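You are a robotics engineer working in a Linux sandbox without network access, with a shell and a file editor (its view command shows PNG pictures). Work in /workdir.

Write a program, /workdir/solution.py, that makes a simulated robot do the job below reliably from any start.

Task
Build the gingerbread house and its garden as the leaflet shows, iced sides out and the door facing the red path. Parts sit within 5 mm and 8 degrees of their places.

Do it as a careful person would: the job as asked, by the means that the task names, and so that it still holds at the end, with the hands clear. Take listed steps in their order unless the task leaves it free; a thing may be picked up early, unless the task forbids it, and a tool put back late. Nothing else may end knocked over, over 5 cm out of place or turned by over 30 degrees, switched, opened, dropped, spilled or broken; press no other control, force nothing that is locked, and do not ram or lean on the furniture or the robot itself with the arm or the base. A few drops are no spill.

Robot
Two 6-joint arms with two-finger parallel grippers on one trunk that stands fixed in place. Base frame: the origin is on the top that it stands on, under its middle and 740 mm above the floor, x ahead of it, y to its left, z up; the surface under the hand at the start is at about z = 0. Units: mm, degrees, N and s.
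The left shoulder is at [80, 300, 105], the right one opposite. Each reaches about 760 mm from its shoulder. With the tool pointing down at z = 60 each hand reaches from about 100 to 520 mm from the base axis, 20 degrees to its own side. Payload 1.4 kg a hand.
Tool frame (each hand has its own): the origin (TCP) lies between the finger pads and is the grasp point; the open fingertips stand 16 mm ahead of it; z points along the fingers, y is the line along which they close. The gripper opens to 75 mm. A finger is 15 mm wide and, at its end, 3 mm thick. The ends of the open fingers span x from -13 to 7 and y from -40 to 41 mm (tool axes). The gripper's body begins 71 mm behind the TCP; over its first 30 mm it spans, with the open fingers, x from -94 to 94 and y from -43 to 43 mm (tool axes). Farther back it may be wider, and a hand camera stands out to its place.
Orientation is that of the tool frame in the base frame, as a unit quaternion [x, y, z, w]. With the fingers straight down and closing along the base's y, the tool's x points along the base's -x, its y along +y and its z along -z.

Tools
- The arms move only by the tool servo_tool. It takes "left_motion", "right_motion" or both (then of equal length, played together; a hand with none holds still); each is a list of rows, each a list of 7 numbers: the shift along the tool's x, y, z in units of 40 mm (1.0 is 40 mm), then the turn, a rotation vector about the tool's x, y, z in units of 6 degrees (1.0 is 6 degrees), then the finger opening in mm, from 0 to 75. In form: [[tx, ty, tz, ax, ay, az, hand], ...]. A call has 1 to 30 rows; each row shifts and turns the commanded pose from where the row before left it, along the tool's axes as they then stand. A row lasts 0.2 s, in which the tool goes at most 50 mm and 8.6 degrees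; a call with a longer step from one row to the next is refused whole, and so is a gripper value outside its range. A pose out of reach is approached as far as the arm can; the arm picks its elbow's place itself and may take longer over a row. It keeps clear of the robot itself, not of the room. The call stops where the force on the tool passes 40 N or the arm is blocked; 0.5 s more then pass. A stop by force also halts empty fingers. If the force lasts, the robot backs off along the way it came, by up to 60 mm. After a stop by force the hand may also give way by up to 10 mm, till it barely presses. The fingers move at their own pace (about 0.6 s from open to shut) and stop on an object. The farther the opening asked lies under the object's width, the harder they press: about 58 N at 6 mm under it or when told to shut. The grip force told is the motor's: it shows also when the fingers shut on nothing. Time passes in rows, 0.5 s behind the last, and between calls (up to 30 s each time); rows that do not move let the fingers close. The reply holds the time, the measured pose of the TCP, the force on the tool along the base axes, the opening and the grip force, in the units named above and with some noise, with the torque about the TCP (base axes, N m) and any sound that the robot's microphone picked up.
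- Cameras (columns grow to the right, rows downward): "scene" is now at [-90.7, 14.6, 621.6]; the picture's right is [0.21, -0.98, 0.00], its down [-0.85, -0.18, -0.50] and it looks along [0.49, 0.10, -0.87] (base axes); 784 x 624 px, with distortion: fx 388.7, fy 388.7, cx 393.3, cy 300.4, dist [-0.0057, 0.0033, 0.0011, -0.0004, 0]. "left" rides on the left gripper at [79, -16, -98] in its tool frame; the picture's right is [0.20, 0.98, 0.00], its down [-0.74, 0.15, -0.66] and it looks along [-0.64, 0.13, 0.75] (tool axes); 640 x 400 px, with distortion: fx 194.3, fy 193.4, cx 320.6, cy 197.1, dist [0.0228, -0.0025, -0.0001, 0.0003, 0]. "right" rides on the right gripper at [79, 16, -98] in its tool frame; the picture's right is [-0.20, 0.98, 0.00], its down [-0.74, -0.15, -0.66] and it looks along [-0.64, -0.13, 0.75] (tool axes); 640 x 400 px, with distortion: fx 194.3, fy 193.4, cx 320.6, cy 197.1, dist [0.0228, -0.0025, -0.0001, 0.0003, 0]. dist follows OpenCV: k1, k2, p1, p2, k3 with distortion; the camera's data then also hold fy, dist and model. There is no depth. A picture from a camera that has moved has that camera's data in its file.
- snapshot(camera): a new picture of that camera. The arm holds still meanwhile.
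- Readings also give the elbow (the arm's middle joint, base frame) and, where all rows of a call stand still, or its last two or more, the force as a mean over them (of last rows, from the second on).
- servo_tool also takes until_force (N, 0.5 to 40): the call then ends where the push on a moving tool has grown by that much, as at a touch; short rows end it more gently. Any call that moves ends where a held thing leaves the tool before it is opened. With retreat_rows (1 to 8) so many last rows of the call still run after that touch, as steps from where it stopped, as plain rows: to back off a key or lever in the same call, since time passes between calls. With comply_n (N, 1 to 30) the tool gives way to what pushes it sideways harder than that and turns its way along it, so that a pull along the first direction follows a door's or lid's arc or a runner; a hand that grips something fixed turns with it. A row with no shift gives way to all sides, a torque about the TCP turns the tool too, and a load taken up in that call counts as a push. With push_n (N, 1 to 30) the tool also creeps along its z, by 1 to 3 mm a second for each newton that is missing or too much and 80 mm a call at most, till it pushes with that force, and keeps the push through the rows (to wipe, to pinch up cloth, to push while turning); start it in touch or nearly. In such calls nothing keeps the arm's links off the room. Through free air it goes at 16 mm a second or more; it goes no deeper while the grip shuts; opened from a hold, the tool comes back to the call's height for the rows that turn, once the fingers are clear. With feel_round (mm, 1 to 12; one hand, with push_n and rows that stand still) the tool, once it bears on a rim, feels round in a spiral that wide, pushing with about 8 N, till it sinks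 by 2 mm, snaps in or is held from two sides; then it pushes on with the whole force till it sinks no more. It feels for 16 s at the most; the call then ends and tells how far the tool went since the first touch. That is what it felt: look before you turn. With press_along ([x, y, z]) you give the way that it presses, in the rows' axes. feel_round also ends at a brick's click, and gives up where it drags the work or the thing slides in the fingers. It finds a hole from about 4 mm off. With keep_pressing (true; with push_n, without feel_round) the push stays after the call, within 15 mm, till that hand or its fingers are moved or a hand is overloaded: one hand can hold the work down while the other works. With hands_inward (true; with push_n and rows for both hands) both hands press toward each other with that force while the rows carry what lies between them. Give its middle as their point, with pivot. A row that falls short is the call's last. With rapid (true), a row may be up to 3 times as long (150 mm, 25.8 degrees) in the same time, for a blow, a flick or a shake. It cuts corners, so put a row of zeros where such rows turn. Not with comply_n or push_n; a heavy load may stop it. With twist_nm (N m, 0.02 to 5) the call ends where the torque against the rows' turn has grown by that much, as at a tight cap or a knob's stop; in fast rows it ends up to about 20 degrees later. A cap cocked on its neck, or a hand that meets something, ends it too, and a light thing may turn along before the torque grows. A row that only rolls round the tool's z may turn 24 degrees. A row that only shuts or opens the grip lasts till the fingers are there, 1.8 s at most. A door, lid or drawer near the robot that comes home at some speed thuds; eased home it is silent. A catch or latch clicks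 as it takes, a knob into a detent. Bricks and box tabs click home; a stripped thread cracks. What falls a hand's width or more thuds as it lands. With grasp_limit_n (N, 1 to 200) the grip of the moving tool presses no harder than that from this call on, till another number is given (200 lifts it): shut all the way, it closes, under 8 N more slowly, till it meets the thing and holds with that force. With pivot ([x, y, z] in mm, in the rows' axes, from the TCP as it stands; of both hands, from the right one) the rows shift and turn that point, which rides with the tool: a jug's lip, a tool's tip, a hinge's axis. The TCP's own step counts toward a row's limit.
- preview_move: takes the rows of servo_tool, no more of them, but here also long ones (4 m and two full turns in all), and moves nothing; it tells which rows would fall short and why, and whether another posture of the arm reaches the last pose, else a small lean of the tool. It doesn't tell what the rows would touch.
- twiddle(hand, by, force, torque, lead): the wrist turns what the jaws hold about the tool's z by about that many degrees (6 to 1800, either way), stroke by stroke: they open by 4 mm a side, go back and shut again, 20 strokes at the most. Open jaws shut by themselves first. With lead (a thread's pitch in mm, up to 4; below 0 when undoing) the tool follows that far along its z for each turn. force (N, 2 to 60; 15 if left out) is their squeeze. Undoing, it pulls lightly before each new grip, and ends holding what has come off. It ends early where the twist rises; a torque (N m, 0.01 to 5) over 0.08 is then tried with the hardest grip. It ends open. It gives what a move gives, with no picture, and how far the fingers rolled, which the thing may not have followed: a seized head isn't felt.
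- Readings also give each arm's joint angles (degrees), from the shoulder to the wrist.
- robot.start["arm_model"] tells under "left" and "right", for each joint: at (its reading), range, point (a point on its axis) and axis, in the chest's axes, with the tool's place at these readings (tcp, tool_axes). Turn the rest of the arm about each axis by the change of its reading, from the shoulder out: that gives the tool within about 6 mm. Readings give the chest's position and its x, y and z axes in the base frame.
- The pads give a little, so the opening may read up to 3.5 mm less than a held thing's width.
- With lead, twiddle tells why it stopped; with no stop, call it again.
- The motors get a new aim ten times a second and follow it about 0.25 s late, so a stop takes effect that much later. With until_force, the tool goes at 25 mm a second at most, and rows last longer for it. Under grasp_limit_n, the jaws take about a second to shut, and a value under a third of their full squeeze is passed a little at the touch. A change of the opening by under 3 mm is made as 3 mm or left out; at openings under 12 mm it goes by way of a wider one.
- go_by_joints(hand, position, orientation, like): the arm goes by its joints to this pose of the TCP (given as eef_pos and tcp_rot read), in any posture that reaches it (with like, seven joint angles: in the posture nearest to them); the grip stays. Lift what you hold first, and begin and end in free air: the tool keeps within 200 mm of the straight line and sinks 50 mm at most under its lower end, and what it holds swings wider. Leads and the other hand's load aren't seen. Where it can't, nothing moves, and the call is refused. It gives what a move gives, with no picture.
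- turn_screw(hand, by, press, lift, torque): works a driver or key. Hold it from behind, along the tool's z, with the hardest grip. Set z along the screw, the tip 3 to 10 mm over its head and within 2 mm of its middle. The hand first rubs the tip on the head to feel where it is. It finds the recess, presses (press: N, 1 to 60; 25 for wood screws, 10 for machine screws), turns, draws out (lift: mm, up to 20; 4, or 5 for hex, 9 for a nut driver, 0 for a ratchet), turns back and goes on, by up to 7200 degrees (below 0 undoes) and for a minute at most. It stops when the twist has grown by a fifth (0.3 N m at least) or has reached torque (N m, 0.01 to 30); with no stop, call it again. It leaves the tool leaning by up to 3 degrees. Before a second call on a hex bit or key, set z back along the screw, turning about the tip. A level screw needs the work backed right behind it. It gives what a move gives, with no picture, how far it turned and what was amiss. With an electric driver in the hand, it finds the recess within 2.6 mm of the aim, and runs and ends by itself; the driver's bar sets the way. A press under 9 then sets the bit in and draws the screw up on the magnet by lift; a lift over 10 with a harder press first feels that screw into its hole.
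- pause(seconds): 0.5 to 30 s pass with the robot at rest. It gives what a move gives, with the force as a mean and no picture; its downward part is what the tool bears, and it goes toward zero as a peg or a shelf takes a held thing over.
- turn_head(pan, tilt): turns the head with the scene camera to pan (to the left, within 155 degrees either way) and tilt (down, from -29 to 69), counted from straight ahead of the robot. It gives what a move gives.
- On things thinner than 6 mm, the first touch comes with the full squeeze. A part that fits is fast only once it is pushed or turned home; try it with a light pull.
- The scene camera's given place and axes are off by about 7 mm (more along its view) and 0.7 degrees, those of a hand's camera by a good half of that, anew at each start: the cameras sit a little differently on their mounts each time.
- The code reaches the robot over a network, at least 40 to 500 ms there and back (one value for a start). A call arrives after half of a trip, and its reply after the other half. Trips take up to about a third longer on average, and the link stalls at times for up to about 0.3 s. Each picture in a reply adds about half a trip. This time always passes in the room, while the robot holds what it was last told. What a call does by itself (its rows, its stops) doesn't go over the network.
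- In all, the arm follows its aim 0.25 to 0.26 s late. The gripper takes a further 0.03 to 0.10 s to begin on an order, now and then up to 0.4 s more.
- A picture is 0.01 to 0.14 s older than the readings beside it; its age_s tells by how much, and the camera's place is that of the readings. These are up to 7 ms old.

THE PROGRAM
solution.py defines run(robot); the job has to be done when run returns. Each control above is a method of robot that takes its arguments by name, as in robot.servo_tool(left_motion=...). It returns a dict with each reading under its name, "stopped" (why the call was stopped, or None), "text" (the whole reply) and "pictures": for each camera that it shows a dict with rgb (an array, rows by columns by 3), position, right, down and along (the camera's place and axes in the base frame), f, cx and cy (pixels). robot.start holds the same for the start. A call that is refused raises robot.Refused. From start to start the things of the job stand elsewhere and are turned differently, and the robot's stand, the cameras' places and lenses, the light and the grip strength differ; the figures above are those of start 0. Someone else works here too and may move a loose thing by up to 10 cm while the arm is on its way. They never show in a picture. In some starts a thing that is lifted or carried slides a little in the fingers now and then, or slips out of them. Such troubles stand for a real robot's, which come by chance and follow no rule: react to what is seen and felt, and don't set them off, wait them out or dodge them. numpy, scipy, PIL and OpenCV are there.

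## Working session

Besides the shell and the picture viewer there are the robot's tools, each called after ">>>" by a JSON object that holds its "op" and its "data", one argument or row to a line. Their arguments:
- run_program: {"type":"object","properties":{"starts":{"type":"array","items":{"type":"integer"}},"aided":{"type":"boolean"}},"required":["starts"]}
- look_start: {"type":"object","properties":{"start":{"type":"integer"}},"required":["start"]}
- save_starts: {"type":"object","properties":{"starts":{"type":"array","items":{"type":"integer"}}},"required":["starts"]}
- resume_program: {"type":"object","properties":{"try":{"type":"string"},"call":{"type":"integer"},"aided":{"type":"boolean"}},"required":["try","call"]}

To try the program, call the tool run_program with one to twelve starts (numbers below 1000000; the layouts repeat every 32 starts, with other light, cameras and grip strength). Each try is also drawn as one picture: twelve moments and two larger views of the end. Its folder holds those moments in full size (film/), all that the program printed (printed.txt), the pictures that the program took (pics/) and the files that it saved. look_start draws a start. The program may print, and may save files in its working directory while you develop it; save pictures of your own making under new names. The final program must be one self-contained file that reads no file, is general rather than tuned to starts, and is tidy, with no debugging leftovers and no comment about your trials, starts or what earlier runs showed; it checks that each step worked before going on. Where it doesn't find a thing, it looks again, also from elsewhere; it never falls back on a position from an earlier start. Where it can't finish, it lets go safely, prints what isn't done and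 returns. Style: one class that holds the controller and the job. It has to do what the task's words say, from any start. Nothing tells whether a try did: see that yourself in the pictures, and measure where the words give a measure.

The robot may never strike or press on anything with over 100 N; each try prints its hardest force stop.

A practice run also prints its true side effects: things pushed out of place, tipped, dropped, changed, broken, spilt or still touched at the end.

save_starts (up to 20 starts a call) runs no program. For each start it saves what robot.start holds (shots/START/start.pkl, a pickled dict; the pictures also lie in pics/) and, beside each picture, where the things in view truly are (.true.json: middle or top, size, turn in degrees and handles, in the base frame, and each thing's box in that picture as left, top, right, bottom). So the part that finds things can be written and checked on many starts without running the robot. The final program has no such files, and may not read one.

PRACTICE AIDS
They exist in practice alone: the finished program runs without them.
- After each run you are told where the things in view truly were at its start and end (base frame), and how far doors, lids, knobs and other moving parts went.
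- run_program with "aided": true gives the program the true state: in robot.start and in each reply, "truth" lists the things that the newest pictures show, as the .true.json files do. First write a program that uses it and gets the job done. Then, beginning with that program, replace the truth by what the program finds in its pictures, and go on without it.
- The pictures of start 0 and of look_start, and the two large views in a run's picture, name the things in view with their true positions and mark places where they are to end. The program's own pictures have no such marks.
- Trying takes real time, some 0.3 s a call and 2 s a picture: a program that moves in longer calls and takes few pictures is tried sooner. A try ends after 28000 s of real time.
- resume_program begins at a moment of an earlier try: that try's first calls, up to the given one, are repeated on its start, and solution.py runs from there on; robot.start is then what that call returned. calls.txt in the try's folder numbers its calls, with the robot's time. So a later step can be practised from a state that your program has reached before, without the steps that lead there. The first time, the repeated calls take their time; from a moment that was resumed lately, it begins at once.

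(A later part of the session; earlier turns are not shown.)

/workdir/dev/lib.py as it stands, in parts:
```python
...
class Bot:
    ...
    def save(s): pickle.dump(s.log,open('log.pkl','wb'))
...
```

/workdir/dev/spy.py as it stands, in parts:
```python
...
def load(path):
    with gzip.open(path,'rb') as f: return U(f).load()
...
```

```bash
cd /workdir; cat src/8_plan.py
```

```text
    # ------------------------------------------------------------ choosing grasps and stations

    def at_station(self, place, height=0.0):
        """A part's pose at the station, or that far along the way out of it."""
        offset = place.way * height + place.aside * max(0.0, height - place.depth - 2)
        for seat in place.needs if place.anchor is not None and self.is_ready(place) else ():
            moved = apply(seat.part.pose, place.anchor) - apply(seat.pose, place.anchor)
            offset = offset + moved[0] * place.follows / len(place.needs)
        return self.where(place.parent) @ shift(*offset) @ place.pose

    def is_ready(self, place):
        return all(seat.part for seat in place.needs)

    def is_clear(self, part, place):
        """Whether no other spare part is where this one is to stand."""
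        others = [(other.shape, self.where(other)) for other in self.spare_parts() if other.found and other is not part]
        return self.clearance(specks(apply(self.at_station(place), part.shape.hull))[None], others, table=False)[0] > 1

    def departure(self, part):
        """The station that a part is at, as it truly stands or lies there, or is held out by the other hand."""
        if self.is_held(part):
            return station(part, np.eye(4), 1.0)
        origin, world = part.station or station(None, None), self.where(part)
        axes = world[:3, :3].T @ self.where(origin.parent)[:3, :3]
        level = np.degrees(np.arctan2(world[2, 1], world[2, 0])) if len(part.kind.turns) > 2 else 0
        return station(part, spin("z", level), origin.depth, axes @ origin.way, axes @ origin.aside)

    def withdrawn(self, arm, part, place, tools):
        """Where the open hand comes from and goes to, for these tool poses on the part at the station: with the
        fingertips clear of the part, and tilted between its jaws as far as the joints need it."""
        pose = self.at_station(place)
        way = self.where(place.parent)[:3, :3] @ place.way
        rise = (apply(pose, part.shape.hull) @ way).max() - tools[..., :3, 3] @ way + 28
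        options = np.array([shift(*np.multiply.outer(way, rise)) @ tools @ spin("y", tilt) for tilt in (0, 12, -12, 25, -25)])
        rooms = np.minimum(self.room(arm, options), 9)
        return np.take_along_axis(options, rooms.argmax(0)[None, ..., None, None], 0)[0]

    def room(self, arm, tools):
        return joint_room(solve_joints(arm.side, tools) - self.joint_error(arm, JOINT_MIDDLE))

    def hand_gaps(self, arm, tools, opening, obstacles, robot=TRUNK_BALLS, berth=0.0):
        """The room, up to 8 mm, around the hand at each tool pose. It needs more the farther from the fingertips."""
        hand, joints = hand_balls(arm.side, opening), solve_joints(arm.side, tools)
        hand[:, 3] += 0.03 * length(hand[:, :3] - 16 * UP)
        balls = np.concatenate([carried(tools, hand), link_balls(arm.side, joints)[:, 7:]], 1)
        own = (self.self_gap(arm, joints, False) + 2 - berth) / 3
        return np.minimum(own, self.clearance(balls, obstacles, robot, most=8.0))

    def grasp_costs(self, arm, part, place, holds):
        """How awkward each grasp (columns) is with the part in each of its turns (rows) at the station."""
        holds_at = part.kind.turns[:, None] @ np.array([grasp.pose for grasp in holds])
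        tools = self.at_station(place) @ holds_at
        usable = (tools[..., 2, 2] < -0.3) & (np.abs(tools[..., 2, 1]) < (0.8 if place.depth else 0.42))
        usable[usable] = self.room(arm, tools[usable]) > LEAST_ROOM
        tools, widths = tools[usable], np.broadcast_to([grasp.width for grasp in holds], usable.shape)[usable]
        stages = np.array([tools, self.at_station(place, place.depth + HOVER) @ holds_at[usable],
                           self.withdrawn(arm, part, place, tools)])
        room = self.room(arm, stages).min(0)
        gaps = np.where(room > LEAST_ROOM, 8.0, LEAST_GAP)
        itself = [] if arm.held is part else [(part.shape, self.at_station(place))]
        giving = self.other(arm).held is part and place.parent is part
        robot = np.vstack([TRUNK_BALLS, self.arm_balls(self.other(arm))]) if giving else TRUNK_BALLS
        checks = list(zip(stages, (itself, [], []), [part.spare] * 3)) + [(tools, [], 0)] * giving
        for width, (stage, also, spare) in itertools.product(np.unique(widths), checks):
            chosen = (gaps > LEAST_GAP) & (widths == width)
            if chosen.any():
                obstacles = self.obstacles(part) + also
                around = self.hand_gaps(arm, stage[chosen], min(width + spare, 75), obstacles, robot, part.berth)
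                gaps[chosen] = np.minimum(gaps[chosen], around)
        reach = length(tools[:, :2, 3] - [60, 300 * arm.side])
        awkward = cramped(gaps) + 14 / np.maximum(room - 1, 0.1) + (reach / 520) ** 4 + 2 * (1 + tools[:, 2, 2])
        costs = np.full(usable.shape, np.inf)
        costs[usable] = awkward
        seating = place.depth and place.parent is not part
        return costs + [grasp.cost + (grasp.unfit if seating else 0) for grasp in holds]

    def resting_places(self, part, count, rests):
        """Free places on the table or a tray where the part can be laid down in one of these poses."""
        hull, board = part.shape.hull[::3], self.where(self.board)
        spots = np.c_[self.random.uniform(90, 420, 1500), self.random.uniform(-330, 480, 1500), np.zeros(1500)]
        spots[:, 2] = self.ground(spots)
        rests = np.array(rests)[self.random.integers(len(rests), size=1500)]
        poses = shift(*spots.T) @ spin("z", self.random.uniform(0, 360, 1500)) @ rests
        points = apply(poses, hull)
        wider = points + 10 * unit((points - spots[:, None]) * [1, 1, 0])
        good = (self.ground(wider) == spots[:, 2:]).all(1) & (spots[:, 2] != board[2, 3])
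        good &= spots[:, 1] < self.where(self.trays["rack"])[1, 3] + 130
        poses, points = poses[good], points[good]
        gaps = self.clearance(specks(points), self.obstacles(part, *self.tops), table=False)
        chosen = np.flatnonzero(gaps > 14)[:count]
        return [station(None, poses[k], toll=6 + 60 / gaps[k] + 2 * (poses[k, 2, 3] > TRAY_TOP)) for k in chosen]

    def lodgings(self, part, seat):
        """Other empty seats and slots that the part can stand in for a while."""
        forms = LODGINGS.get(part.name, (part.name,))
        seats = [other for other in self.seats + self.slots if other is not seat and other.form in forms
                 and not other.part and self.is_ready(other)]
        turns = FLIPS if len(part.kind.turns) == 1 else FLIPS[:1]
        return [Record(**{**vars(other), "pose": other.pose @ turn, "toll": 9.0})
                for other in seats if self.is_clear(part, other) for turn in turns]

    def varied(self, part, costs):
        """Costs with more chance in them the more often the part has given trouble."""
        return costs + self.random.exponential(4 * part.setbacks + 1e-6, costs.shape)

    def refine_grasps(self, part):
        """Adds the best of many grasps between the usual ones for a small part that is hard to get at."""
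        tried = part.kind.grasps * 10
        turns = from_twist(self.random.normal(0, 1, (len(tried), 6)) * np.diag(spread(0, 6)) ** 0.5)
        part.grasps = [Record(**{**vars(grasp), "pose": turn @ grasp.pose}) for grasp, turn in zip(tried, turns)]
        costs = self.costs_at(part, self.departure(part)).reshape(-1, len(tried)).min(0)
        part.grasps = part.kind.grasps + fitting(part.name, [part.grasps[k] for k in np.argsort(costs)[:30]])

    def rake_costs(self, arm, part, tools, passable):
        """The cost of coming down behind the part and pushing it along each lane of tool poses, up to each of them."""
        stages, gaps = np.array([tools, shift(0, 0, RAKE_LIFT) @ tools]), np.full(passable.shape, -np.inf)
        passable = np.logical_and.accumulate(passable & (self.room(arm, stages).min(0) > 4), 1)
        for step in range(passable.sum(1).max()):
            chosen = passable[:, step] & (gaps[:, :step] > 0).all(1)
            if chosen.any():
                obstacles = self.obstacles(part) if step else self.obstacles()
                around = self.hand_gaps(arm, np.concatenate(stages[:, chosen, step]), RAKE_OPENING, obstacles, berth=part.berth)
                gaps[chosen, step] = around.reshape(2, -1).min(0)
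        return cramped(np.minimum.accumulate(gaps, 1))

    def choose_rake(self, part):
        """The best way to push a small part along the ground, if any: the arm, the tool's poses, and the cost
        of that push and of taking the part where it ends."""
        pose = self.where(part)
        foot = np.r_[pose[:2, 3], self.ground(pose[None, :3, 3])]
        lanes = np.array([shift(*foot) @ spin("z", to_twist(self.where(top))[5] / DEGREE + turn) @ shift(RAKE_STEPS, side, 0)
                          for top in self.tops for turn in range(0, 360, 15) for side in (-2.5, 0, 2.5)])
        ends = shift(*np.moveaxis(lanes[..., :3, 3] - foot, -1, 0)) @ pose
        beneath = [top for top in self.tops if self.where(top)[2, 3] < foot[2] + 1]
        gaps = self.clearance(specks(apply(ends, part.shape.hull)), self.obstacles(part, *beneath), table=False)
        passable = (gaps > -3) & (self.ground(lanes[..., :3, 3]) == foot[2])
        ways = [(arm, lanes @ rake) for arm in self.arms.values() for rake in RAKES]
        costs = np.array([self.rake_costs(arm, part, tools, passable) for arm, tools in ways])
        totals = costs.min(0) + 60 / np.maximum(gaps + 4, 2) + np.where(RAKE_STEPS > 15, RAKE_STEPS / 30, np.inf)
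        rakes = {}
        for lane, step in zip(*np.unravel_index(np.argsort(totals, None)[:np.isfinite(totals).sum()], totals.shape)):
            end, (arm, tools) = ends[lane, step], ways[costs[:, lane, step].argmin()]
            spot = tuple(end[:2, 3] // 12)
            if spot not in rakes and len(rakes) < 60:
                taking = min(self.costs_at(part, station(None, end)).min(), 60)
                rakes[spot] = Record(arm=arm, tools=tools[lane, :step + 1], cost=totals[lane, step] + taking)
        return min(rakes.values(), key=lambda rake: rake.cost, default=None)

    def choose_rim(self, part, tolls):
        """The arm and grasp that lift a fallen plate best, with a toll on each arm."""
        arms, rims, place = list(self.arms.values()), part.kind.rims, self.departure(part)
        for part.spare in (ROOMY, SNUG):
            costs = self.varied(part, np.array([self.grasp_costs(arm, part, place, rims)[0] for arm in arms]))
            if np.isfinite(costs).any():
                arm, grasp = np.unravel_index(np.argmin(costs + tolls[:, None]), costs.shape)
                return arms[arm], rims[grasp]
        raise Trouble(f"no way to lift the {part.name}")

    def choose_meeting(self, arm, part, tolls):
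        """Joint readings at which the other hand can best take the plate from this one, with a toll on each grasp."""
        taker, holds, now, merits = self.other(arm), part.grasps, arm.joints, []
        poses = shift(*self.random.uniform((230, -130, 180), (430, 130, 320), (20000, 3)).T)
        poses[:, :3, :3] = Rotation.from_quat(self.random.normal(size=(len(poses), 4))).as_matrix()
        takes = poses @ shift(0, 0, 50) @ FLIPS[:, None] @ POINT_DOWN
        good = (poses[:, 2, 2] > 0.3) & (self.room(arm, self.tool_for(arm, poses)) > 14) & (self.room(taker, takes).max(0) > 14)
        joints = solve_joints(arm.side, self.tool_for(arm, poses[good])) - self.joint_error(arm, JOINT_MIDDLE)
        joints = joints[self.arm_clearance(arm, joints) > 30][:40] if len(joints) else joints
        for arm.joints in joints:
            merits.append(np.exp(-(self.grasp_costs(taker, part, self.departure(part), holds) + tolls) / 3).sum())
        arm.joints = now
        if not any(merits):
            raise Trouble(f"no way to hand the {part.name} over")
        return joints[np.argmax(merits)]

    def plan(self, part, seat, direct=True):
        """The best next move for the part, with the jaws opened wide unless there is too little room for that."""
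        plans = []
        for part.spare in (ROOMY, SNUG):
            plans.append(self.weigh_moves(part, seat, direct))
            if plans[-1].cost < 24:
                break
        best = min(plans, key=lambda plan: plan.cost + 4 * (plan.spare == SNUG))
        if not np.isfinite(best.cost):
            raise Trouble(f"no way to take the {part.name} to its place")
        part.spare = best.spare
        self.attach(part, part.parent, best.turn)
        return best

    def costs_at(self, part, place):
        """The costs of all grasps of the left arm, and then of the right one."""
        return np.concatenate([self.grasp_costs(arm, part, place, part.grasps) for arm in self.arms.values()], 1)

    def stopovers(self, part, seat, direct, taking=np.inf):
        """The seat and, unless the part is easily taken right there, other stations on its way. With them come what
        each grasp (columns) costs there, and the cost that is still to go from there."""
        places, costs = [seat], [self.costs_at(part, seat).min(0) + (0 if self.is_clear(part, seat) else np.inf)]
        if not direct or (taking + costs[0]).min() > 17:
            places += self.lodgings(part, seat) if part.kind.rims else self.resting_places(part, 50, part.kind.rests)
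            costs += [self.costs_at(part, place).min(0) for place in places[1:]]
        costs, to_go = np.array(costs), np.r_[0, np.full(len(places) - 1, np.inf)]
        for _ in range(3):
            holding = (costs + to_go[:, None]).min(0)
            to_go[1:] = (costs[1:] + holding).min(1) + [place.toll for place in places[1:]]
        return places, costs, to_go if direct else np.r_[np.inf, np.minimum(to_go[1:], 99)]

    def weigh_moves(self, part, seat, direct):
        """The arm, grasp and stations for the next move of the part toward its seat, with as few regrasps as will do."""
        holds, arms, origin = part.grasps, list(self.arms.values()), self.departure(part)
        busy = np.repeat([np.inf if arm.held else 0 for arm in arms], len(holds))
        taking = self.varied(part, self.costs_at(part, origin)) + busy
        places, costs, to_go = self.stopovers(part, seat, direct, taking.min(0))
        totals = taking + (costs + to_go[:, None]).min(0)
        turn, choice = np.unravel_index(np.argmin(totals), totals.shape)
        order = np.argsort(np.minimum(costs[:, choice], 1e3) + to_go)[:8]
        return Record(arm=arms[choice // len(holds)], grasp=holds[choice % len(holds)], cost=totals.min(), spare=part.spare,
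                      options=[(places[k], to_go[k]) for k in order], turn=origin.pose @ part.kind.turns[turn])
```

```bash
cd /workdir; cat src/9_job.py
```

```text
    # ------------------------------------------------------------ handling a part

    def stray(self, part):
        """Notes that a part is not where it belongs, and has to be looked for."""
        self.attach(part, None)
        if part.station:
            part.station.part = None
        part.ghost = part.station is not None
        part.found, part.station, part.slack, part.looks = False, None, ASTRAY, 0

    def lose(self, arm):
        part, arm.held, arm.opening, arm.trust = arm.held, None, 30.0, 0.0
        self.stray(part)
        raise Trouble(f"the {part.name} slipped out of the {arm.name} hand")

    def grip(self, arm, opening):
        arm.opening = opening
        self.play(arm, np.array([arm.command]), grasp_limit_n=GRIP_FORCE)

    def approach(self, arm, part, grasp, place):
        """Brings the open hand onto the part, correcting by pictures."""
        self.make_room(arm)
        arm.opening = min(grasp.width + part.spare, 75)
        for attempt in range(2):
            before, tool = self.middle(part), self.where(part) @ grasp.pose
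            lifted = self.at_station(place, place.depth + HOVER) @ grasp.pose
            beyond = [self.aim(arm, pose) for pose in (tool, lifted)]
            self.travel(arm, self.aim(arm, self.withdrawn(arm, part, place, tool)), settle=True, beyond=beyond)
            missing = self.look(arm.camera, part) is False and not attempt and not self.is_held(part)
            if missing:
                self.confirm(arm, part) if part.parent else self.inspect(part)
            if length(self.middle(part) - before) > (4 if missing else 12):
                raise Trouble(f"the {part.name} has moved")
            if not missing:
                break
        for attempt in range(2):
            if not attempt or mismatch(self.where(arm), self.where(part) @ grasp.pose)[0] > 0.9:
                if part.parent is None:
                    self.rest_on_ground(part)
                self.glide(arm, self.where(part) @ grasp.pose, free=False)
            if not attempt:
                self.look(arm.camera, part)

    def pick(self, arm, part, grasp):
        """Takes the part and lifts it clear."""
        place = self.departure(part)
        place.pose = np.eye(4)
        self.approach(arm, part, grasp, place)
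        start = self.arm_pose(arm, arm.command)
        back = self.withdrawn(arm, part, place, start)
        free, high = (self.at_station(place, place.depth + h) @ inverse(self.where(part)) @ start for h in (3, HOVER))
        self.grip(arm, 0.0)
        if not (self.has_hold(arm) and -4.5 < arm.width - grasp.width < 2.5):
            self.grip(arm, min(grasp.width + part.spare, 75))
            self.glide(arm, back)
            part.looks = 0
            raise Trouble(f"the fingers missed the {part.name}")
        self.take(arm, part, grasp)
        giver = self.other(arm)
        if giver.held is part:
            giver.held, giver.trust = None, 0.0
            self.grip(giver, min(giver.grasp.width + ROOMY, 75))
            self.glide(giver, self.arm_pose(giver, giver.command) @ shift(0, 0, -40))
        if place.aside.any():
            self.glide(arm, free, step=4, free=False)
        self.glide(arm, high, step=4)

    def take(self, arm, part, grasp):
        """Notes that the part is in the jaws, which have centred it."""
        if part.station and part.parent:
            self.loosen(part.parent, ON_TABLE)
        if part.station:
            part.station.part, part.station = None, None
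        arm.held, arm.grasp, arm.trust = part, grasp, 0.0
        self.attach(part, arm.jaws)
        wobble, at_pads = spread(0, part.kind.wobble), shift(0, 0, -8) @ part.pose
        self.loosen(part, turned(spread((0.25, 1.5, 0.25), (2, 0.4, 2)) + wobble, at_pads))
        part.slack = turned(9 * IN_JAWS + 2 * wobble, at_pads)
        across = part.pose[1, :3]
        slopes = np.c_[np.tile(across, (len(grasp.pinch), 1)), np.cross(grasp.pinch, across)]
        self.constrain(part, arm.jaws, slopes, apply(part.pose, grasp.pinch)[:, 1], 0.08)

    def tool_for(self, arm, pose):
        """The tool's pose that gives the held part this one."""
        return pose @ inverse(arm.jaws.pose @ arm.held.pose)

    def heights_over(self, part, place):
        """How far each of the part's feet is from the station, along the way out of it."""
        way, feet = self.where(place.parent)[:3, :3] @ place.way, part.kind.feet
        return (apply(self.where(part), feet) - apply(self.at_station(place), feet).mean(0)) @ way

    def hold_costs(self, arm, place):
        """The cost of each turn of the held part at the station, as it truly sits in the jaws."""
        hold = Record(**{**vars(arm.grasp), "pose": inverse(arm.jaws.pose @ arm.held.pose)})
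        return self.grasp_costs(arm, arm.held, place, [hold])[:, 0]

    def choose_station(self, arm, part, options):
        """The number of the best option for the held part, whose axes are renamed to suit; None if none will do."""
        costs = np.array([self.hold_costs(arm, place) + to_go for place, to_go in options])
        if not np.isfinite(costs).any():
            return None
        choice, turn = np.unravel_index(np.argmin(costs), costs.shape)
        self.attach(part, arm.jaws, inverse(part.kind.turns[turn]))
        return choice

    def steer(self, arm, place, pose, step=7.0, free=True):
        """Glides the held part to a pose near the station, unless the tool has no room to turn as that takes."""
        tool = self.tool_for(arm, pose)
        turn = mismatch(tool, arm.hover)[1]
        if turn > 10 or turn > 3 and np.isinf(self.hold_costs(arm, place)[0]):
            raise Turned
        self.glide(arm, tool, step, free)

    def carriers(self, place):
        return [place.parent] + [seat.part for seat in place.needs if place.anchor is not None]

    def watch(self, arm, *others):
        """Updates these things and the held part, which may have slid far in the fingers; also from the other hand
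        if that is a witness. Tells what was seen of the first thing."""
        part, sights = arm.held, []
        for viewer in [arm] + [self.other(arm)] * self.other(arm).witness:
            view = self.take_view(viewer.camera)
            sights += [self.observe(view, thing) for thing in others if thing][:1]
            if self.observe(view, part) is False:
                result = self.fit(view, part, 9 * part.slack)
                if result and result.quality > SEEN_WELL + 0.08:
                    self.accept(view, part, result)
        return sights

    def dismiss(self, arm):
        """Takes a witness back the way it came."""
        if arm.witness:
            arm.witness = False
            with contextlib.suppress(Hemmed):
                self.play(arm, arm.way_back)
            self.park(arm)

    def foot(self, part, pose):
        return apply(pose, part.kind.feet.mean(0))[0]

    def dip(self, arm, part, place):
        """The joint degrees and the shift of the part's foot for each mm that it rises out of the station when the
        shoulder alone turns. Friction then holds the other joints, so this way is exact."""
        twist = joint_twists(arm.side, arm.joints) @ SHOULDER
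        speed = twist[:3] + np.cross(twist[3:], self.foot(part, self.where(part)))
        rate = speed @ self.where(place.parent)[:3, :3] @ place.way
        return SHOULDER / rate, speed / rate

    def line_up(self, arm, part, place, nudge, witnessed):
        """Poises the held part over the station, correcting by pictures."""
        way, sights, other = self.where(place.parent)[:3, :3] @ place.way, [], self.other(arm)
        for attempt in range(4):
            if attempt == 1 and witnessed and not other.witness:
                other.witness = self.face(other, part, elevation=10)
            sights += self.watch(arm, *self.carriers(place))
            if attempt == 1 and sights and False in sights and True not in sights:
                before = self.middle(place.parent)
                self.review()
                if length(self.middle(place.parent) - before) > 6:
                    raise Trouble(f"the {place.parent.name} is not where it was")
            lead = self.dip(arm, part, place)[1] if part.kind.tight and place.depth else way
            goal = shift(*(lead - way) * (POISE + 1)) @ self.at_station(place, place.depth + POISE) @ shift(*nudge, 0)
            miss = self.foot(part, self.where(part)) - self.foot(part, goal)
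            if attempt and length((miss - lead * (miss @ way)) @ goal[:3, :3] / part.kind.leeway) < 0.3 + 0.2 * attempt:
                break
            self.steer(arm, place, goal)

    def press_home(self, arm, part, place, nudge):
        """Lowers the poised part into the station, unless it is blocked at the mouth; tells whether it is home."""
        def press(height, offset, step):
            self.steer(arm, place, self.at_station(place, height) @ shift(*offset, 0), step, free=False)

        def height():
            return self.heights_over(part, place).max()

        if place.depth and part.kind.tight:
            per_mm = self.dip(arm, part, place)[0]
            lowered = arm.command - per_mm * (self.heights_over(part, place).mean() - place.depth + 3) + SHOULDER * SHOULDER_LAG
            self.play(arm, np.linspace(arm.command, lowered, 6)[1:])
            press(place.depth - 6.5, nudge, 1.8)
            self.loosen(part, part.slack / 16)
            self.watch(arm, place.parent)
        elif place.depth:
            if place.aside.any():
                press(place.depth + 2, nudge, 3)
            press(place.depth - 8, nudge, 1.8)
        if place.depth and height() > place.depth - 2.2:
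            press(place.depth - 7, nudge, 1.8)
            around = self.at_station(place, place.depth - 7) @ shift(*(SPIRAL + nudge).T, 0)
            self.settle(arm, np.array([self.aim(arm, self.tool_for(arm, pose)) for pose in around]), 0.85, free=False)
            if height() > place.depth - 2.2:
                return False
        for _ in range(3):
            press(-1, (0, 0), 2 + place.depth / 20)
            self.watch(arm, place.parent)
            if not place.depth or height() > 4 or self.lean(part, place) < 1.5:
                break
        return height() < (4 if place.depth else 10)

    def insert(self, arm, part, place):
        """Brings the held part home at the station, trying a little to each side where it does not go in."""
        self.make_room(arm)
        arm.hover, home = (self.tool_for(arm, self.at_station(place, h)) for h in (place.depth + HOVER, 0))
        self.travel(arm, self.aim(arm, arm.hover), settle=True, beyond=[self.aim(arm, home)])
        try:
            for attempt, nudge in enumerate(part.kind.nudges if place.depth else NUDGES[:2]):
                self.line_up(arm, part, place, nudge, witnessed=place.depth and (attempt or part.kind.tight))
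                if self.press_home(arm, part, place, nudge):
                    return self.dismiss(self.other(arm))
                if place.parent:
                    self.loosen(place.parent, ON_TABLE / 4)
                self.steer(arm, place, self.at_station(place, place.depth + POISE), 4)
                self.loosen(part, part.slack / 16)
                if attempt % 4 == 3:
                    self.dismiss(self.other(arm))
            raise Trouble(f"the {part.name} does not go in")
        except Trouble:
            with contextlib.suppress(Hemmed):
                self.dismiss(self.other(arm))
            self.glide(arm, arm.hover)
            raise

    def lodge(self, part, place):
        """Notes that the part sits at the station, with the play that it has there."""
        at_foot = shift(*-part.kind.feet.mean(0))
        play = spread(0.8, 3.5) if len(part.kind.turns) > 2 else IN_SLOT
        self.reset(part, place.parent, inverse(self.where(place.parent)) @ self.at_station(place), turned(play, at_foot))
        part.station, place.part, part.slack = place, part, turned(LOOSE_IN_SEAT, at_foot)

    def release(self, arm, part, place):
        """Lets go of the part, first with the jaws close enough to keep it from tipping; draws back and checks that
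        it stays."""
        back = self.withdrawn(arm, part, place, self.arm_pose(arm, arm.command))
        if place.parent:
            self.lodge(part, place)
        else:
            self.attach(part, None)
            self.loosen(part, ASTRAY / 2)
            part.station, place.part, part.slack = place, part, ASTRAY
        arm.held, arm.trust, part.looks = None, 0.0, 0
        for opening in (max(arm.grasp.width + 4, 12.5), arm.grasp.width + part.spare - 1):
            self.grip(arm, min(opening, 75))
        self.glide(arm, back)
        if place.parent:
            self.confirm(arm, part)

    def lean(self, part, place):
        """By how many degrees the part's z axis is off the station's."""
        cosines = part.kind.turns[:, 2, 2] * (self.where(part)[:3, 2] @ self.at_station(place)[:3, 2])
        return np.degrees(np.arccos(min(cosines.max(), 1)))

    def sits_well(self, part, place):
        """Whether the part is estimated to be at the station."""
        pose, target = self.where(part), self.at_station(place)
        offset = cdist(apply(pose, part.kind.feet), apply(target, part.kind.feet)).min(1).max()
        if len(part.kind.turns) > 2:
            return offset < 4.5 and self.lean(part, place) < 12
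        return offset < 4.5 and min(mismatch(pose @ turn, target)[1] for turn in part.kind.turns) < 8

    def confirm(self, arm, part):
        """Checks by pictures, if need be from other sides, that the part stands at its station."""
        sights = []
        for attempt in range(4):
            if attempt and not self.face(arm, part):
                break
            sights.append(self.look(arm.camera, part.parent, part))
            if sights[-1] and self.sits_well(part, part.station):
                return
        if len(sights) - sights.count(None) > 1:
            self.stray(part)
            part.found = sights.count(True) > 1
            raise Trouble(f"the {part.name} does not sit in its place")

    def put_down(self, arm, part, options):
        """Sets the held part down at the best station that works; failing all, anywhere as it is held."""
        for _ in range(9):
            choice = self.choose_station(arm, part, options) if options else None
            if choice is None:
                held = self.where(part) * [1, 1, 1, 0] + shift(0, 0, 0) * [0, 0, 0, 1]
                rests = [shift(0, 0, -apply(held, part.shape.hull)[:, 2].min()) @ held]
                options = [(place, toll) for rests, toll in ((part.kind.rests, 0), (rests, 50))
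                           for place in self.resting_places(part, 30, rests)]
                continue
            place, to_go = options.pop(choice)
            try:
                self.insert(arm, part, place)
            except Turned:
                options.append((place, to_go + 5))
            except Trouble as trouble:
                if not arm.held:
                    raise
                self.note_setback(part, trouble)
                self.review()
            else:
                return self.release(arm, part, place)
        raise Trouble(f"cannot put the {part.name} down")

    def lift(self, arm, part, grasp):
        """Picks the part, and looks how it sits in the jaws."""
        try:
            self.pick(arm, part, grasp)
        except Trouble as trouble:
            if not arm.held:
                raise
            self.note_setback(part, trouble)
        self.watch(arm)

    def hand_over(self, part, seat, direct):
        """Lifts a fallen plate as it lies and lets the other hand take it the right way; returns that hand's plan.
        Failing that, lays the plate down where the hands can change roles."""
        part.spare = SNUG
        _, costs, to_go = self.stopovers(part, seat, direct)
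        tolls = (costs + to_go[:, None]).min(0).reshape(2, -1)[::-1]
        giver, grasp = self.choose_rim(part, np.minimum(tolls.min(1), 99))
        self.lift(giver, part, grasp)
        tolls = tolls[int(giver.side < 0)]
        for _ in range(3 * np.isfinite(tolls).any()):
            try:
                self.make_room(giver)
                self.travel(giver, self.choose_meeting(giver, part, tolls), settle=True)
                self.watch(giver)
                plan = self.plan(part, seat, direct)
                self.lift(plan.arm, part, plan.grasp)
                return plan
            except Trouble as trouble:
                if not giver.held:
                    raise
                self.note_setback(part, trouble)
        places = self.resting_places(part, 60, part.kind.rests)
        tolls = [self.grasp_costs(self.other(giver), part, place, part.kind.rims).min() for place in places]
        self.put_down(giver, part, list(zip(places, tolls)))
        raise Trouble(f"cannot hand the {part.name} over")

    def push(self, part, rake):
        """Pushes the part along the ground with the fingers' edges, as long as the hand follows its way."""
        arm, before, above = rake.arm, self.where(part), shift(0, 0, RAKE_LIFT) @ rake.tools[0]
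        self.make_room(arm)
        arm.opening = RAKE_OPENING
        self.travel(arm, self.aim(arm, above), settle=True, beyond=[self.aim(arm, tool) for tool in rake.tools[[0, -1]]])
        if self.look(arm.camera, *self.tops, part) is False or mismatch(self.where(part), before)[0] > 5:
            part.looks = 0
            raise Trouble(f"the {part.name} has moved")
        self.glide(arm, above)
        part.station, part.looks = None, 0
        for tool in [rake.tools[0], *rake.tools[:0:-3][::-1]]:
            self.glide(arm, tool, step=4, free=False)
            self.reset(part, None, shift(*(tool - rake.tools[0])[:3, 3]) @ before, ASTRAY)
            if mismatch(self.where(arm), tool)[0] > 5:
                break
        back = shift(*0.6 * (rake.tools[0] - rake.tools[1])[:3, 3]) @ self.where(arm)
        self.glide(arm, back, free=False)
        self.glide(arm, shift(0, 0, RAKE_LIFT) @ back, step=4)

    def work_free(self, part):
        """Finds more grasps for a small part that is hard to get at or, if that is better, pushes it into the open.
        Tells whether it was pushed."""
        def cost():
            return self.costs_at(part, self.departure(part)).min() + 5 * part.setbacks

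        part.spare = SNUG
        if cost() > 20:
            self.refine_grasps(part)
        rake = self.choose_rake(part) if cost() > 30 else None
        if rake is None or rake.cost > cost() + 10:
            return False
        self.push(part, rake)
        return True

    def move_part(self, part, seat, direct=True):
        """One pick and place that brings the part to its seat, or nearer to it."""
        part.grasps = part.kind.grasps
        if part.parent is None:
            self.inspect(part)
        if direct and not seat.part and self.sits_well(part, seat):
            return self.lodge(part, seat)
        if part.parent is None and part.kind.small and self.work_free(part):
            return None
        origin = part.station or station(None, self.where(part))
        try:
            plan = self.plan(part, seat, direct)
        except Trouble:
            if part.parent or not part.kind.rims:
                raise
            plan = self.hand_over(part, seat, direct)
        else:
            self.lift(plan.arm, part, plan.grasp)
        self.put_down(plan.arm, part, plan.options + [(origin, 200)])
        part.setbacks += plan.options[0][0] is seat and not seat.part

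    def let_go(self, arm):
        """Lowers the held part till it touches something, and leaves it there."""
        for _ in range(12):
            hull = specks(apply(self.where(arm.held), arm.held.shape.hull))
            drop = self.clearance(hull[None], self.obstacles(arm.held))[0]
            if min(drop, self.arm_clearance(arm, arm.command[None])[0]) < 2:
                break
            with contextlib.suppress(Trouble):
                self.glide(arm, shift(0, 0, -min(drop, 20)) @ self.arm_pose(arm, arm.command))
        part, arm.held = arm.held, None
        if part:
            self.stray(part)
        self.grip(arm, min(arm.width + 14, 75))

    # ------------------------------------------------------------ the job

    def note_setback(self, part, trouble):
        print("Trying again:", trouble)
        part.setbacks += 1
        part.berth += 10 * isinstance(trouble, Hemmed)

    def spare_parts(self):
        return [part for part in self.parts if not any(seat.part is part for seat in self.seats)]

    def is_covered(self, part):
        return any(other.part is part for seat in self.seats if seat.part and seat.form == "roof" for other in seat.needs)

    def over_board(self, part):
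        local = apply(inverse(self.where(self.board)) @ self.where(part), part.shape.hull)
        return part.found and (np.abs(local[:, :2]) < self.board.shape.high[:2] - 5).all(1).any()

    def next_move(self, seat):
        """The move that is due for this seat: clearing the board comes first."""
        if seat.part:
            return seat.part, seat, True
        part = max((part for part in self.spare_parts() if part.name == seat.form),
                   key=lambda part: (-(part.setbacks // 3), self.over_board(part), self.middle(part)[1]))
        for other in sorted(self.spare_parts(), key=lambda other: other.found):
            if other is not part and other.setbacks < 4 and (self.over_board(other) or not other.found):
                goal = [goal for goal in self.seats if goal.form == other.name][-1]
                return other, station(self.board, goal.pose, goal.depth, goal.way), False
        return part, seat, True

    def work_on(self, seat):
        """One try at getting the seat's part nearer to it."""
        seat.tries -= 1
        self.review()
        part, goal, direct = self.next_move(seat)
        try:
            for other in seat.needs if part.setbacks else ():
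                if other.part and not self.is_covered(other.part):
                    self.confirm(self.nearer_arm(self.middle(other.part)), other.part)
            if part.found:
                self.move_part(part, goal, direct)
            else:
                self.search([part])
        except (Trouble, self.robot.Refused) as trouble:
            self.note_setback(part, trouble)
            self.empty_hands()
            if part.setbacks > 8:
                seat.tries = 0

    def straighten_lollipops(self):
        """Once both lollipops are in, looks at them from more sides, and sets in anew one that leans in its hole."""
        seats = [seat for seat in self.seats if "lollipop" in seat.form]
        while all(seat.part for seat in seats):
            for seat in seats:
                self.loosen(seat.part, seat.part.slack / 2)
            for seat in seats:
                arm = self.nearer_arm(self.middle(seat.part))
                for _ in range(3):
                    if np.diag(self.doubt(seat.part, self.board))[3:5].max() > DEGREE ** 2 and self.face(arm, seat.part):
                        self.look(arm.camera, self.board, *(other.part for other in seats))
            leaning = [seat for seat in seats if seat.retouches and self.lean(seat.part, seat) > 4]
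            if not leaning:
                break
            leaning[0].retouches -= 1
            self.work_on(leaning[0])

    def empty_hands(self):
        for arm in self.arms.values():
            if arm.held:
                self.let_go(arm)

    def check_house(self):
        """Looks the work over from all round; a part that is not in its seat any more goes back on the list."""
        doubtful = [seat.part for seat in self.seats if seat.part and not self.is_covered(seat.part)]
        while doubtful:
            part = doubtful.pop()
            arm = self.nearer_arm(self.middle(part))
            try:
                if self.face(arm, part, 160):
                    view = self.take_view(arm.camera)
                    self.observe(view, self.board)
                    doubtful = [other for other in doubtful
                                if not (self.observe(view, other) and self.sits_well(other, other.station))]
                    self.confirm(arm, part)
            except Trouble as trouble:
                self.note_setback(part, trouble)

    def build(self):
        self.survey()
        for _ in range(3):
            for seat in self.seats:
                seat.tries = 14
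            while due := [seat for seat in self.seats if not seat.part and seat.tries > 0 and self.is_ready(seat)]:
                self.work_on(due[0])
                if "lollipop" in due[0].form:
                    self.straighten_lollipops()
            self.check_house()
            if all(seat.part for seat in self.seats):
                break
            for part in self.parts:
                part.setbacks, part.berth = min(part.setbacks, 2), 0.0

    def run(self):
        """Does the job; whatever comes of it, ends with the hands empty and out of the way."""
        steps = [self.build, self.empty_hands] + [functools.partial(self.park, arm) for arm in self.arms.values()]
        for step in steps:
            try:
                step()
            except Exception as trouble:
                print("Giving up:", trouble)
        missing = [seat.name for seat in self.seats if not seat.part]
        print("Not in place: " + ", ".join(missing) if missing else "The house and its garden are built.")


def run(robot):
    Builder(robot).run()
```

```bash
cd /workdir; ls runs/038_start29/pics | grep png | awk -F_ '$1>=340 && $1<=380' | tr '\n' ' '; ls runs/038_start29/film; python - <<'EOF'
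import json,glob
from PIL import Image
fs=[f for f in sorted(glob.glob('runs/038_start29/pics/*.png'),key=lambda f:int(f.split('/')[-1].split('_')[0])) if 346<=int(f.split('/')[-1].split('_')[0])<=372]
W=Image.new('RGB',(1600,900))
for i,f in enumerate(fs[:9]):
    j=json.load(open(f[:-3]+'json')); print(f,[round(x) for x in j['position']],[round(x,2) for x in j['along']])
    W.paste(Image.open(f).resize((530,300)),((i%3)*533,(i//3)*300))
W.save('/tmp/v.png')
EOF
sed -n 1,200p src/6_find.py
```

```text
344_left.png 348_left.png 349_scene.png 354_right.png 357_right.png 360_right.png 364_right.png 366_right.png 370_right.png 374_right.png 376_right.png 378_right.png 00_0s.png
01_708s.png
02_1112s.png
03_1724s.png
04_1734s.png
05_1765s.png
06_1870s.png
07_1908s.png
08_1911s.png
09_1916s.png
10_1921s.png
11_1993s.png
runs/038_start29/pics/348_left.png [289, 286, 206] [0.1, -0.93, -0.37]
runs/038_start29/pics/349_scene.png [-87, 26, 629] [0.55, 0.2, -0.81]
runs/038_start29/pics/354_right.png [279, -352, 116] [0.87, 0.44, -0.21]
runs/038_start29/pics/357_right.png [269, -180, 101] [0.78, -0.63, 0.03]
runs/038_start29/pics/360_right.png [318, -339, 146] [0.68, 0.56, -0.48]
runs/038_start29/pics/364_right.png [305, -366, 148] [0.36, 0.59, -0.72]
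runs/038_start29/pics/366_right.png [305, -366, 113] [0.36, 0.6, -0.72]
runs/038_start29/pics/370_right.png [304, -366, 133] [0.36, 0.59, -0.72]
    # ------------------------------------------------------------ finding things

    def scan(self, view, thing, guesses, covariance, least, allowed=lambda pose: True):
        """Tries the thing at each guessed pose, and takes the best allowed fit if it has that much evidence."""
        before, best = (thing.parent, thing.pose, self.covariance.copy()), None
        for guess in guesses:
            self.reset(thing, None, guess, covariance)
            result = self.fit(view, thing)
            if result and result.quality > SEEN_WELL and result.evidence > (best.evidence if best else least):
                if allowed(guess @ from_twist(result.twist)):
                    best, best.guess = result, guess
        thing.parent, thing.pose, self.covariance = before
        if best:
            self.reset(thing, None, best.guess, covariance)
            self.accept(view, thing, best)
            thing.found = True
        return best is not None

    def locate(self, view, top, guesses, covariance):
        """Looks for the board or a tray with the parts that stand on it, unless it shows where it was."""
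        bare, load = top.shape, [part for part in self.parts if part.parent is top]
        top.shape = group([(bare, np.eye(4))] + [(part.shape, part.pose) for part in load])
        for part in load:
            part.found = False
        still = top.found and self.fit(view, top, top.slack)
        if not top.found or still and still.quality < 0.45 and len(still.edges) > 100:
            self.scan(view, top, guesses, covariance, 45 if top is self.board else 30)
        top.shape = bare
        for part in load:
            part.found = top.found

    def patches(self, view, part):
        """Places on the table, board or trays where the picture shows a patch of the part's tint and size."""
        camera, kind_ = self.where(view.camera), part.kind
        middles, areas = blobs(view, kind_.tint)
        middles, areas = middles[areas > 8], areas[areas > 8]
        if not len(areas):
            return []
        eye, rays = camera[:3, 3], sight_lines(view, middles) @ camera[:3, :3].T
        height = apply(kind_.rests[0], kind_.mark)[0, 2]
        depths = (height + BOARD_TOP - eye[2]) / np.minimum(rays[:, 2], -1e-3)
        ground = self.ground(eye + depths[:, None] * rays)
        depths = (height + ground - eye[2]) / np.minimum(rays[:, 2], -1e-3)
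        spots = eye + depths[:, None] * rays
        misfit = np.abs(np.log(areas * (depths / view.focal[0]) ** 2 / length(rays) / kind_.patch))
        free = self.clearance(specks(spots)[:, None], self.obstacles(part)) > 1
        good = (misfit < 1.1) & free & within_reach(spots)
        good &= ~self.obstruction(view, part)(spots - height * UP + 3 * UP)
        return [np.r_[spots[k, :2], ground[k]] for k in np.argsort(misfit) if good[k]][:6]

    def poll(self, view, part):
        """A function from a plate's poses to the mean vote of the pixels that it would cover: 1 where its tint shows
        and nothing known explains that, 0 where it may be hidden, else -1. With it comes the mask of the ones."""
        local = inverse(self.where(view.camera))
        votes = 2 * tinted(view, part.kind.tint, 5 if view.camera is self.scene else 9).astype(np.float32) - 1
        covered = np.zeros(votes.shape, np.uint8)
        for other in self.parts:
            points = apply(local @ self.where(other), other.shape.hull)
            if other.found and other is not part and points[:, 2].min() > 10:
                cv2.fillConvexPoly(covered, cv2.convexHull(project(view, points).round().astype(np.int32)), 1)
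        for *centre, radius in carried(local, np.vstack([self.arm_balls(arm) for arm in self.arms.values()])):
            if centre[2] > radius + 25:
                cv2.circle(covered, project(view, np.array(centre)).astype(int), int(radius * view.focal[0] / centre[2]), 1, -1)
        votes[cv2.dilate(covered, np.ones((5, 5))) > 0] = 0
        inner = self.random.uniform(part.shape.low, part.shape.high, (110, 3))
        inner = inner[surface_distance(part.shape, inner) < 0]

        def vote(poses):
            points = apply(local @ poses, inner).reshape(-1, len(inner), 3)
            return (sample(votes, project(view, points)) * in_picture(view, points, 0)).mean(1).reshape(poses.shape[:-2])
        return vote, votes > 0

    def covering(self, view, part, vote, spots):
        """Poses on the ground, lying or leaning, in which a plate would cover the most votes. They are found by
        climbing from random ones at the spots."""
        eye, others = self.where(view.camera)[:3, 3], self.obstacles(part, *self.tops)
        hull, from_mark = part.shape.hull[::4] - part.kind.mark, shift(*-part.kind.mark)
        poses = shift(*self.random.choice(spots, 2500).T)[:, None]
        poses[:, 0, :3, :3] = Rotation.from_quat(self.random.normal(size=(len(poses), 4))).as_matrix()
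        steps = np.r_[[0.1 * part.kind.patch ** 0.5] * 3, [0.25] * 3]
        for keep, step in ((80, 1), (40, 0.8), (25, 0.6), (18, 0.4), (14, 0.2), (14, 0)):
            rays = unit(poses[..., :3, 3] - eye)
            for _ in range(2):
                points = apply(poses, hull)
                heights = (points[..., 2] - self.ground(points)).min(-1, keepdims=True)
                poses[..., :3, 3] -= rays * heights / np.minimum(rays[..., 2:], -0.1)
            normals = poses[..., :3, 1]
            covers = vote(poses @ from_mark) * (np.abs(dot(rays, normals)) + 0.15) * (1 + 0.1 * np.abs(normals[..., 2]))
            best = np.argsort(-covers.max(1))[:min(6 * keep, (covers.max(1) > 0.07).sum())]
            poses = poses[best, covers.argmax(1)[best]]
            poses = poses[self.clearance(specks(apply(poses, hull)), others, table=False) > -7][:keep] if len(poses) else poses
            if not len(poses) or not step:
                return list(poses @ from_mark)
            poses = poses[:, None] @ from_twist(np.vstack([np.zeros(6), self.random.normal(0, step * steps, (24, 6))]))

    def spot_plate(self, view, part, nearby, guesses):
        """Looks for a fallen plate at these guesses, and at each larger patch of its tint."""
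        camera, (vote, mask) = self.where(view.camera), self.poll(view, part)
        labels = cv2.connectedComponents(cv2.dilate(mask.astype(np.uint8), np.ones((3, 3))))[1][mask]
        rays = sight_lines(view, np.vstack([np.argwhere(mask)[:, ::-1], view.centre]))[:-1] @ camera[:3, :3].T
        depths = (camera[2, 3] - 35) / np.maximum(-rays[:, 2], 0.1)
        spots = camera[:3, 3] + depths[:, None] * rays
        near = length(spots - self.middle(part)) < 80 if nearby else within_reach(spots)
        shares = np.bincount(labels, near * depths ** 2 / length(rays)) / view.focal[0] ** 2 / part.kind.patch
        for label in np.argsort(np.abs(shares - 0.8))[:12]:
            if shares[label] > 0.1 and len(guesses) < 50:
                guesses += self.covering(view, part, vote, spots[near & (labels == label)])
        guesses = [guess @ flip for guess in guesses for flip in FLIPS[:3 - len(part.kind.turns)]]
        return self.scan(view, part, guesses, turned(spread(5, 9), shift(*-part.kind.mark)), 6, lambda pose: vote(pose) > 0.25)

    def spot(self, view, part, nearby=False):
        """Looks for a part that lies loose anywhere in the picture, or only near where it is thought to be."""
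        guesses = list(self.where(part) @ spin("x", [0, 0, 0, 18, -18])) if nearby or part.ghost else []
        if part.kind.rims:
            seen = self.spot_plate(view, part, nearby, guesses)
        else:
            spots = [p for p in self.patches(view, part) if not nearby or length(p - self.middle(part)) < 60]
            guesses += [shift(*p) @ turn @ rest for p in spots for rest in part.kind.rests for turn in SPINS[::2]]
            seen = self.scan(view, part, guesses, spread(5, 9), least=3)
        if seen:
            part.station, part.slack, part.looks, part.ghost = None, ASTRAY, 0, False
        return seen

    def viewpoints(self, arm, target, distances, count, elevation=40):
        """Joint readings, clear of everything, at which the hand's camera has the target ahead of the fingers."""
        def draw(low, high):
            return self.random.uniform(low, high, count)
        pan = np.degrees(np.arctan2(target[1] - 300 * arm.side, target[0] - 60))
        turns = spin("z", pan + draw(-25, 25)) @ spin("y", draw(-50, 0)) @ spin("x", draw(-30, 30)) @ spin("z", draw(-100, 100))
        cameras = turns @ POINT_DOWN @ arm.camera.pose
        sights = unit(np.c_[draw(-0.4, 0.4), draw(-0.65, -0.2), np.ones(count)]) * draw(*distances)[:, None]
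        cameras[:, :3, 3] = target - np.einsum("nij,nj->ni", cameras[:, :3, :3], sights)
        cameras = cameras[unit(cameras[:, :3, 3] - target)[:, 2] > np.sin(elevation * DEGREE)]
        joints = solve_joints(arm.side, cameras @ inverse(arm.camera.pose)) - self.joint_error(arm, arm.joints)
        joints = joints[joint_room(joints) > 8][:250]
        joints = joints[tool_pose(arm.side, joints)[:, 2, 3] > 75]
        return joints[self.arm_clearance(arm, joints) > 32] if len(joints) else joints

    def gain(self, arm, joints, thing):
        """How much a picture from these joint readings would tell about the thing."""
        now, arm.joints = arm.joints, joints
        view = Record(camera=arm.camera, **HAND_LENS)
        pose = inverse(self.where(arm.camera)) @ self.where(thing)
        edges, doubt = self.edges_in_sight(view, thing)(pose), self.doubt(thing, arm.camera)
        arm.joints = now
        _, normals, _, slopes = linearise(view, pose, edges)
        slopes = np.einsum("ni,nij->nj", normals, slopes) * min(1, 60 / (len(edges) + 1)) ** 0.5
        return np.linalg.slogdet(np.eye(6) + 3 * slopes.T @ slopes @ doubt)[1] + 2 * np.log(len(edges) + 1)

    def face(self, arm, thing, nearest=130.0, elevation=35):
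        """Moves the hand to where its camera learns most about the thing. False if it cannot get there."""
        self.make_room(arm)
        for widen in (1, 1.5, 2):
            choices = self.viewpoints(arm, self.middle(thing), np.array([1, 1.65]) * nearest * widen, 2000, elevation)[:24]
            if len(choices):
                merits = [self.gain(arm, q, thing) - np.abs(q - arm.joints).max() / 60 for q in choices]
                if self.reaches(arm, choices[np.argmax(merits)]):
                    return True
        return False

    def reaches(self, arm, viewpoint):
        try:
            self.travel(arm, viewpoint)
        except Hemmed:
            return False
        return True

    def other(self, arm):
        return self.arms["right" if arm.side > 0 else "left"]

    def nearer_arm(self, point):
        return self.arms["left" if point[1] > 0 else "right"]

    def rest_on_ground(self, part):
        """Takes in that a loose part touches the table, the board or a tray."""
        pose, points = self.where(part), part.shape.edges["point"]
        world = apply(pose, points)
        grounds = self.ground(world + [[(7, 7, 0)], [(7, -7, 0)], [(-7, 7, 0)], [(-7, -7, 0)]])
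        for heights, sign in ((world[:, 2] - grounds.min(0), -1), (world[:, 2] - grounds.max(0), 1)):
            lowest = np.argmin(heights)
            if -0.3 < sign * heights[lowest] < 8:
                slopes = np.r_[pose[2, :3], np.cross(points[lowest], pose[2, :3])]
                return self.constrain(part, None, slopes[None], heights[[lowest]], 0.5)

    def tell_ends(self, view, part, lead):
        """Turns a gumdrop end over end in the filter if the pictures speak for it; returns by how much they do."""
        fits = []
        for _ in range(2):
            fits.append(self.fit(view, part, ASTRAY / 9))
            self.attach(part, part.parent, END_OVER_END)
        lead += fits[0].evidence - fits[1].evidence if all(fits) else 0
        if lead < 0:
            self.attach(part, part.parent, END_OVER_END)
        return abs(lead)

    def inspect(self, part):
        """Learns a loose part's pose from close by, or finds that it is not there."""
        arm, misses = self.nearer_arm(self.middle(part)), 0
        lead = 0 if "gumdrop" in part.name else np.inf
        for _ in range(7):
```

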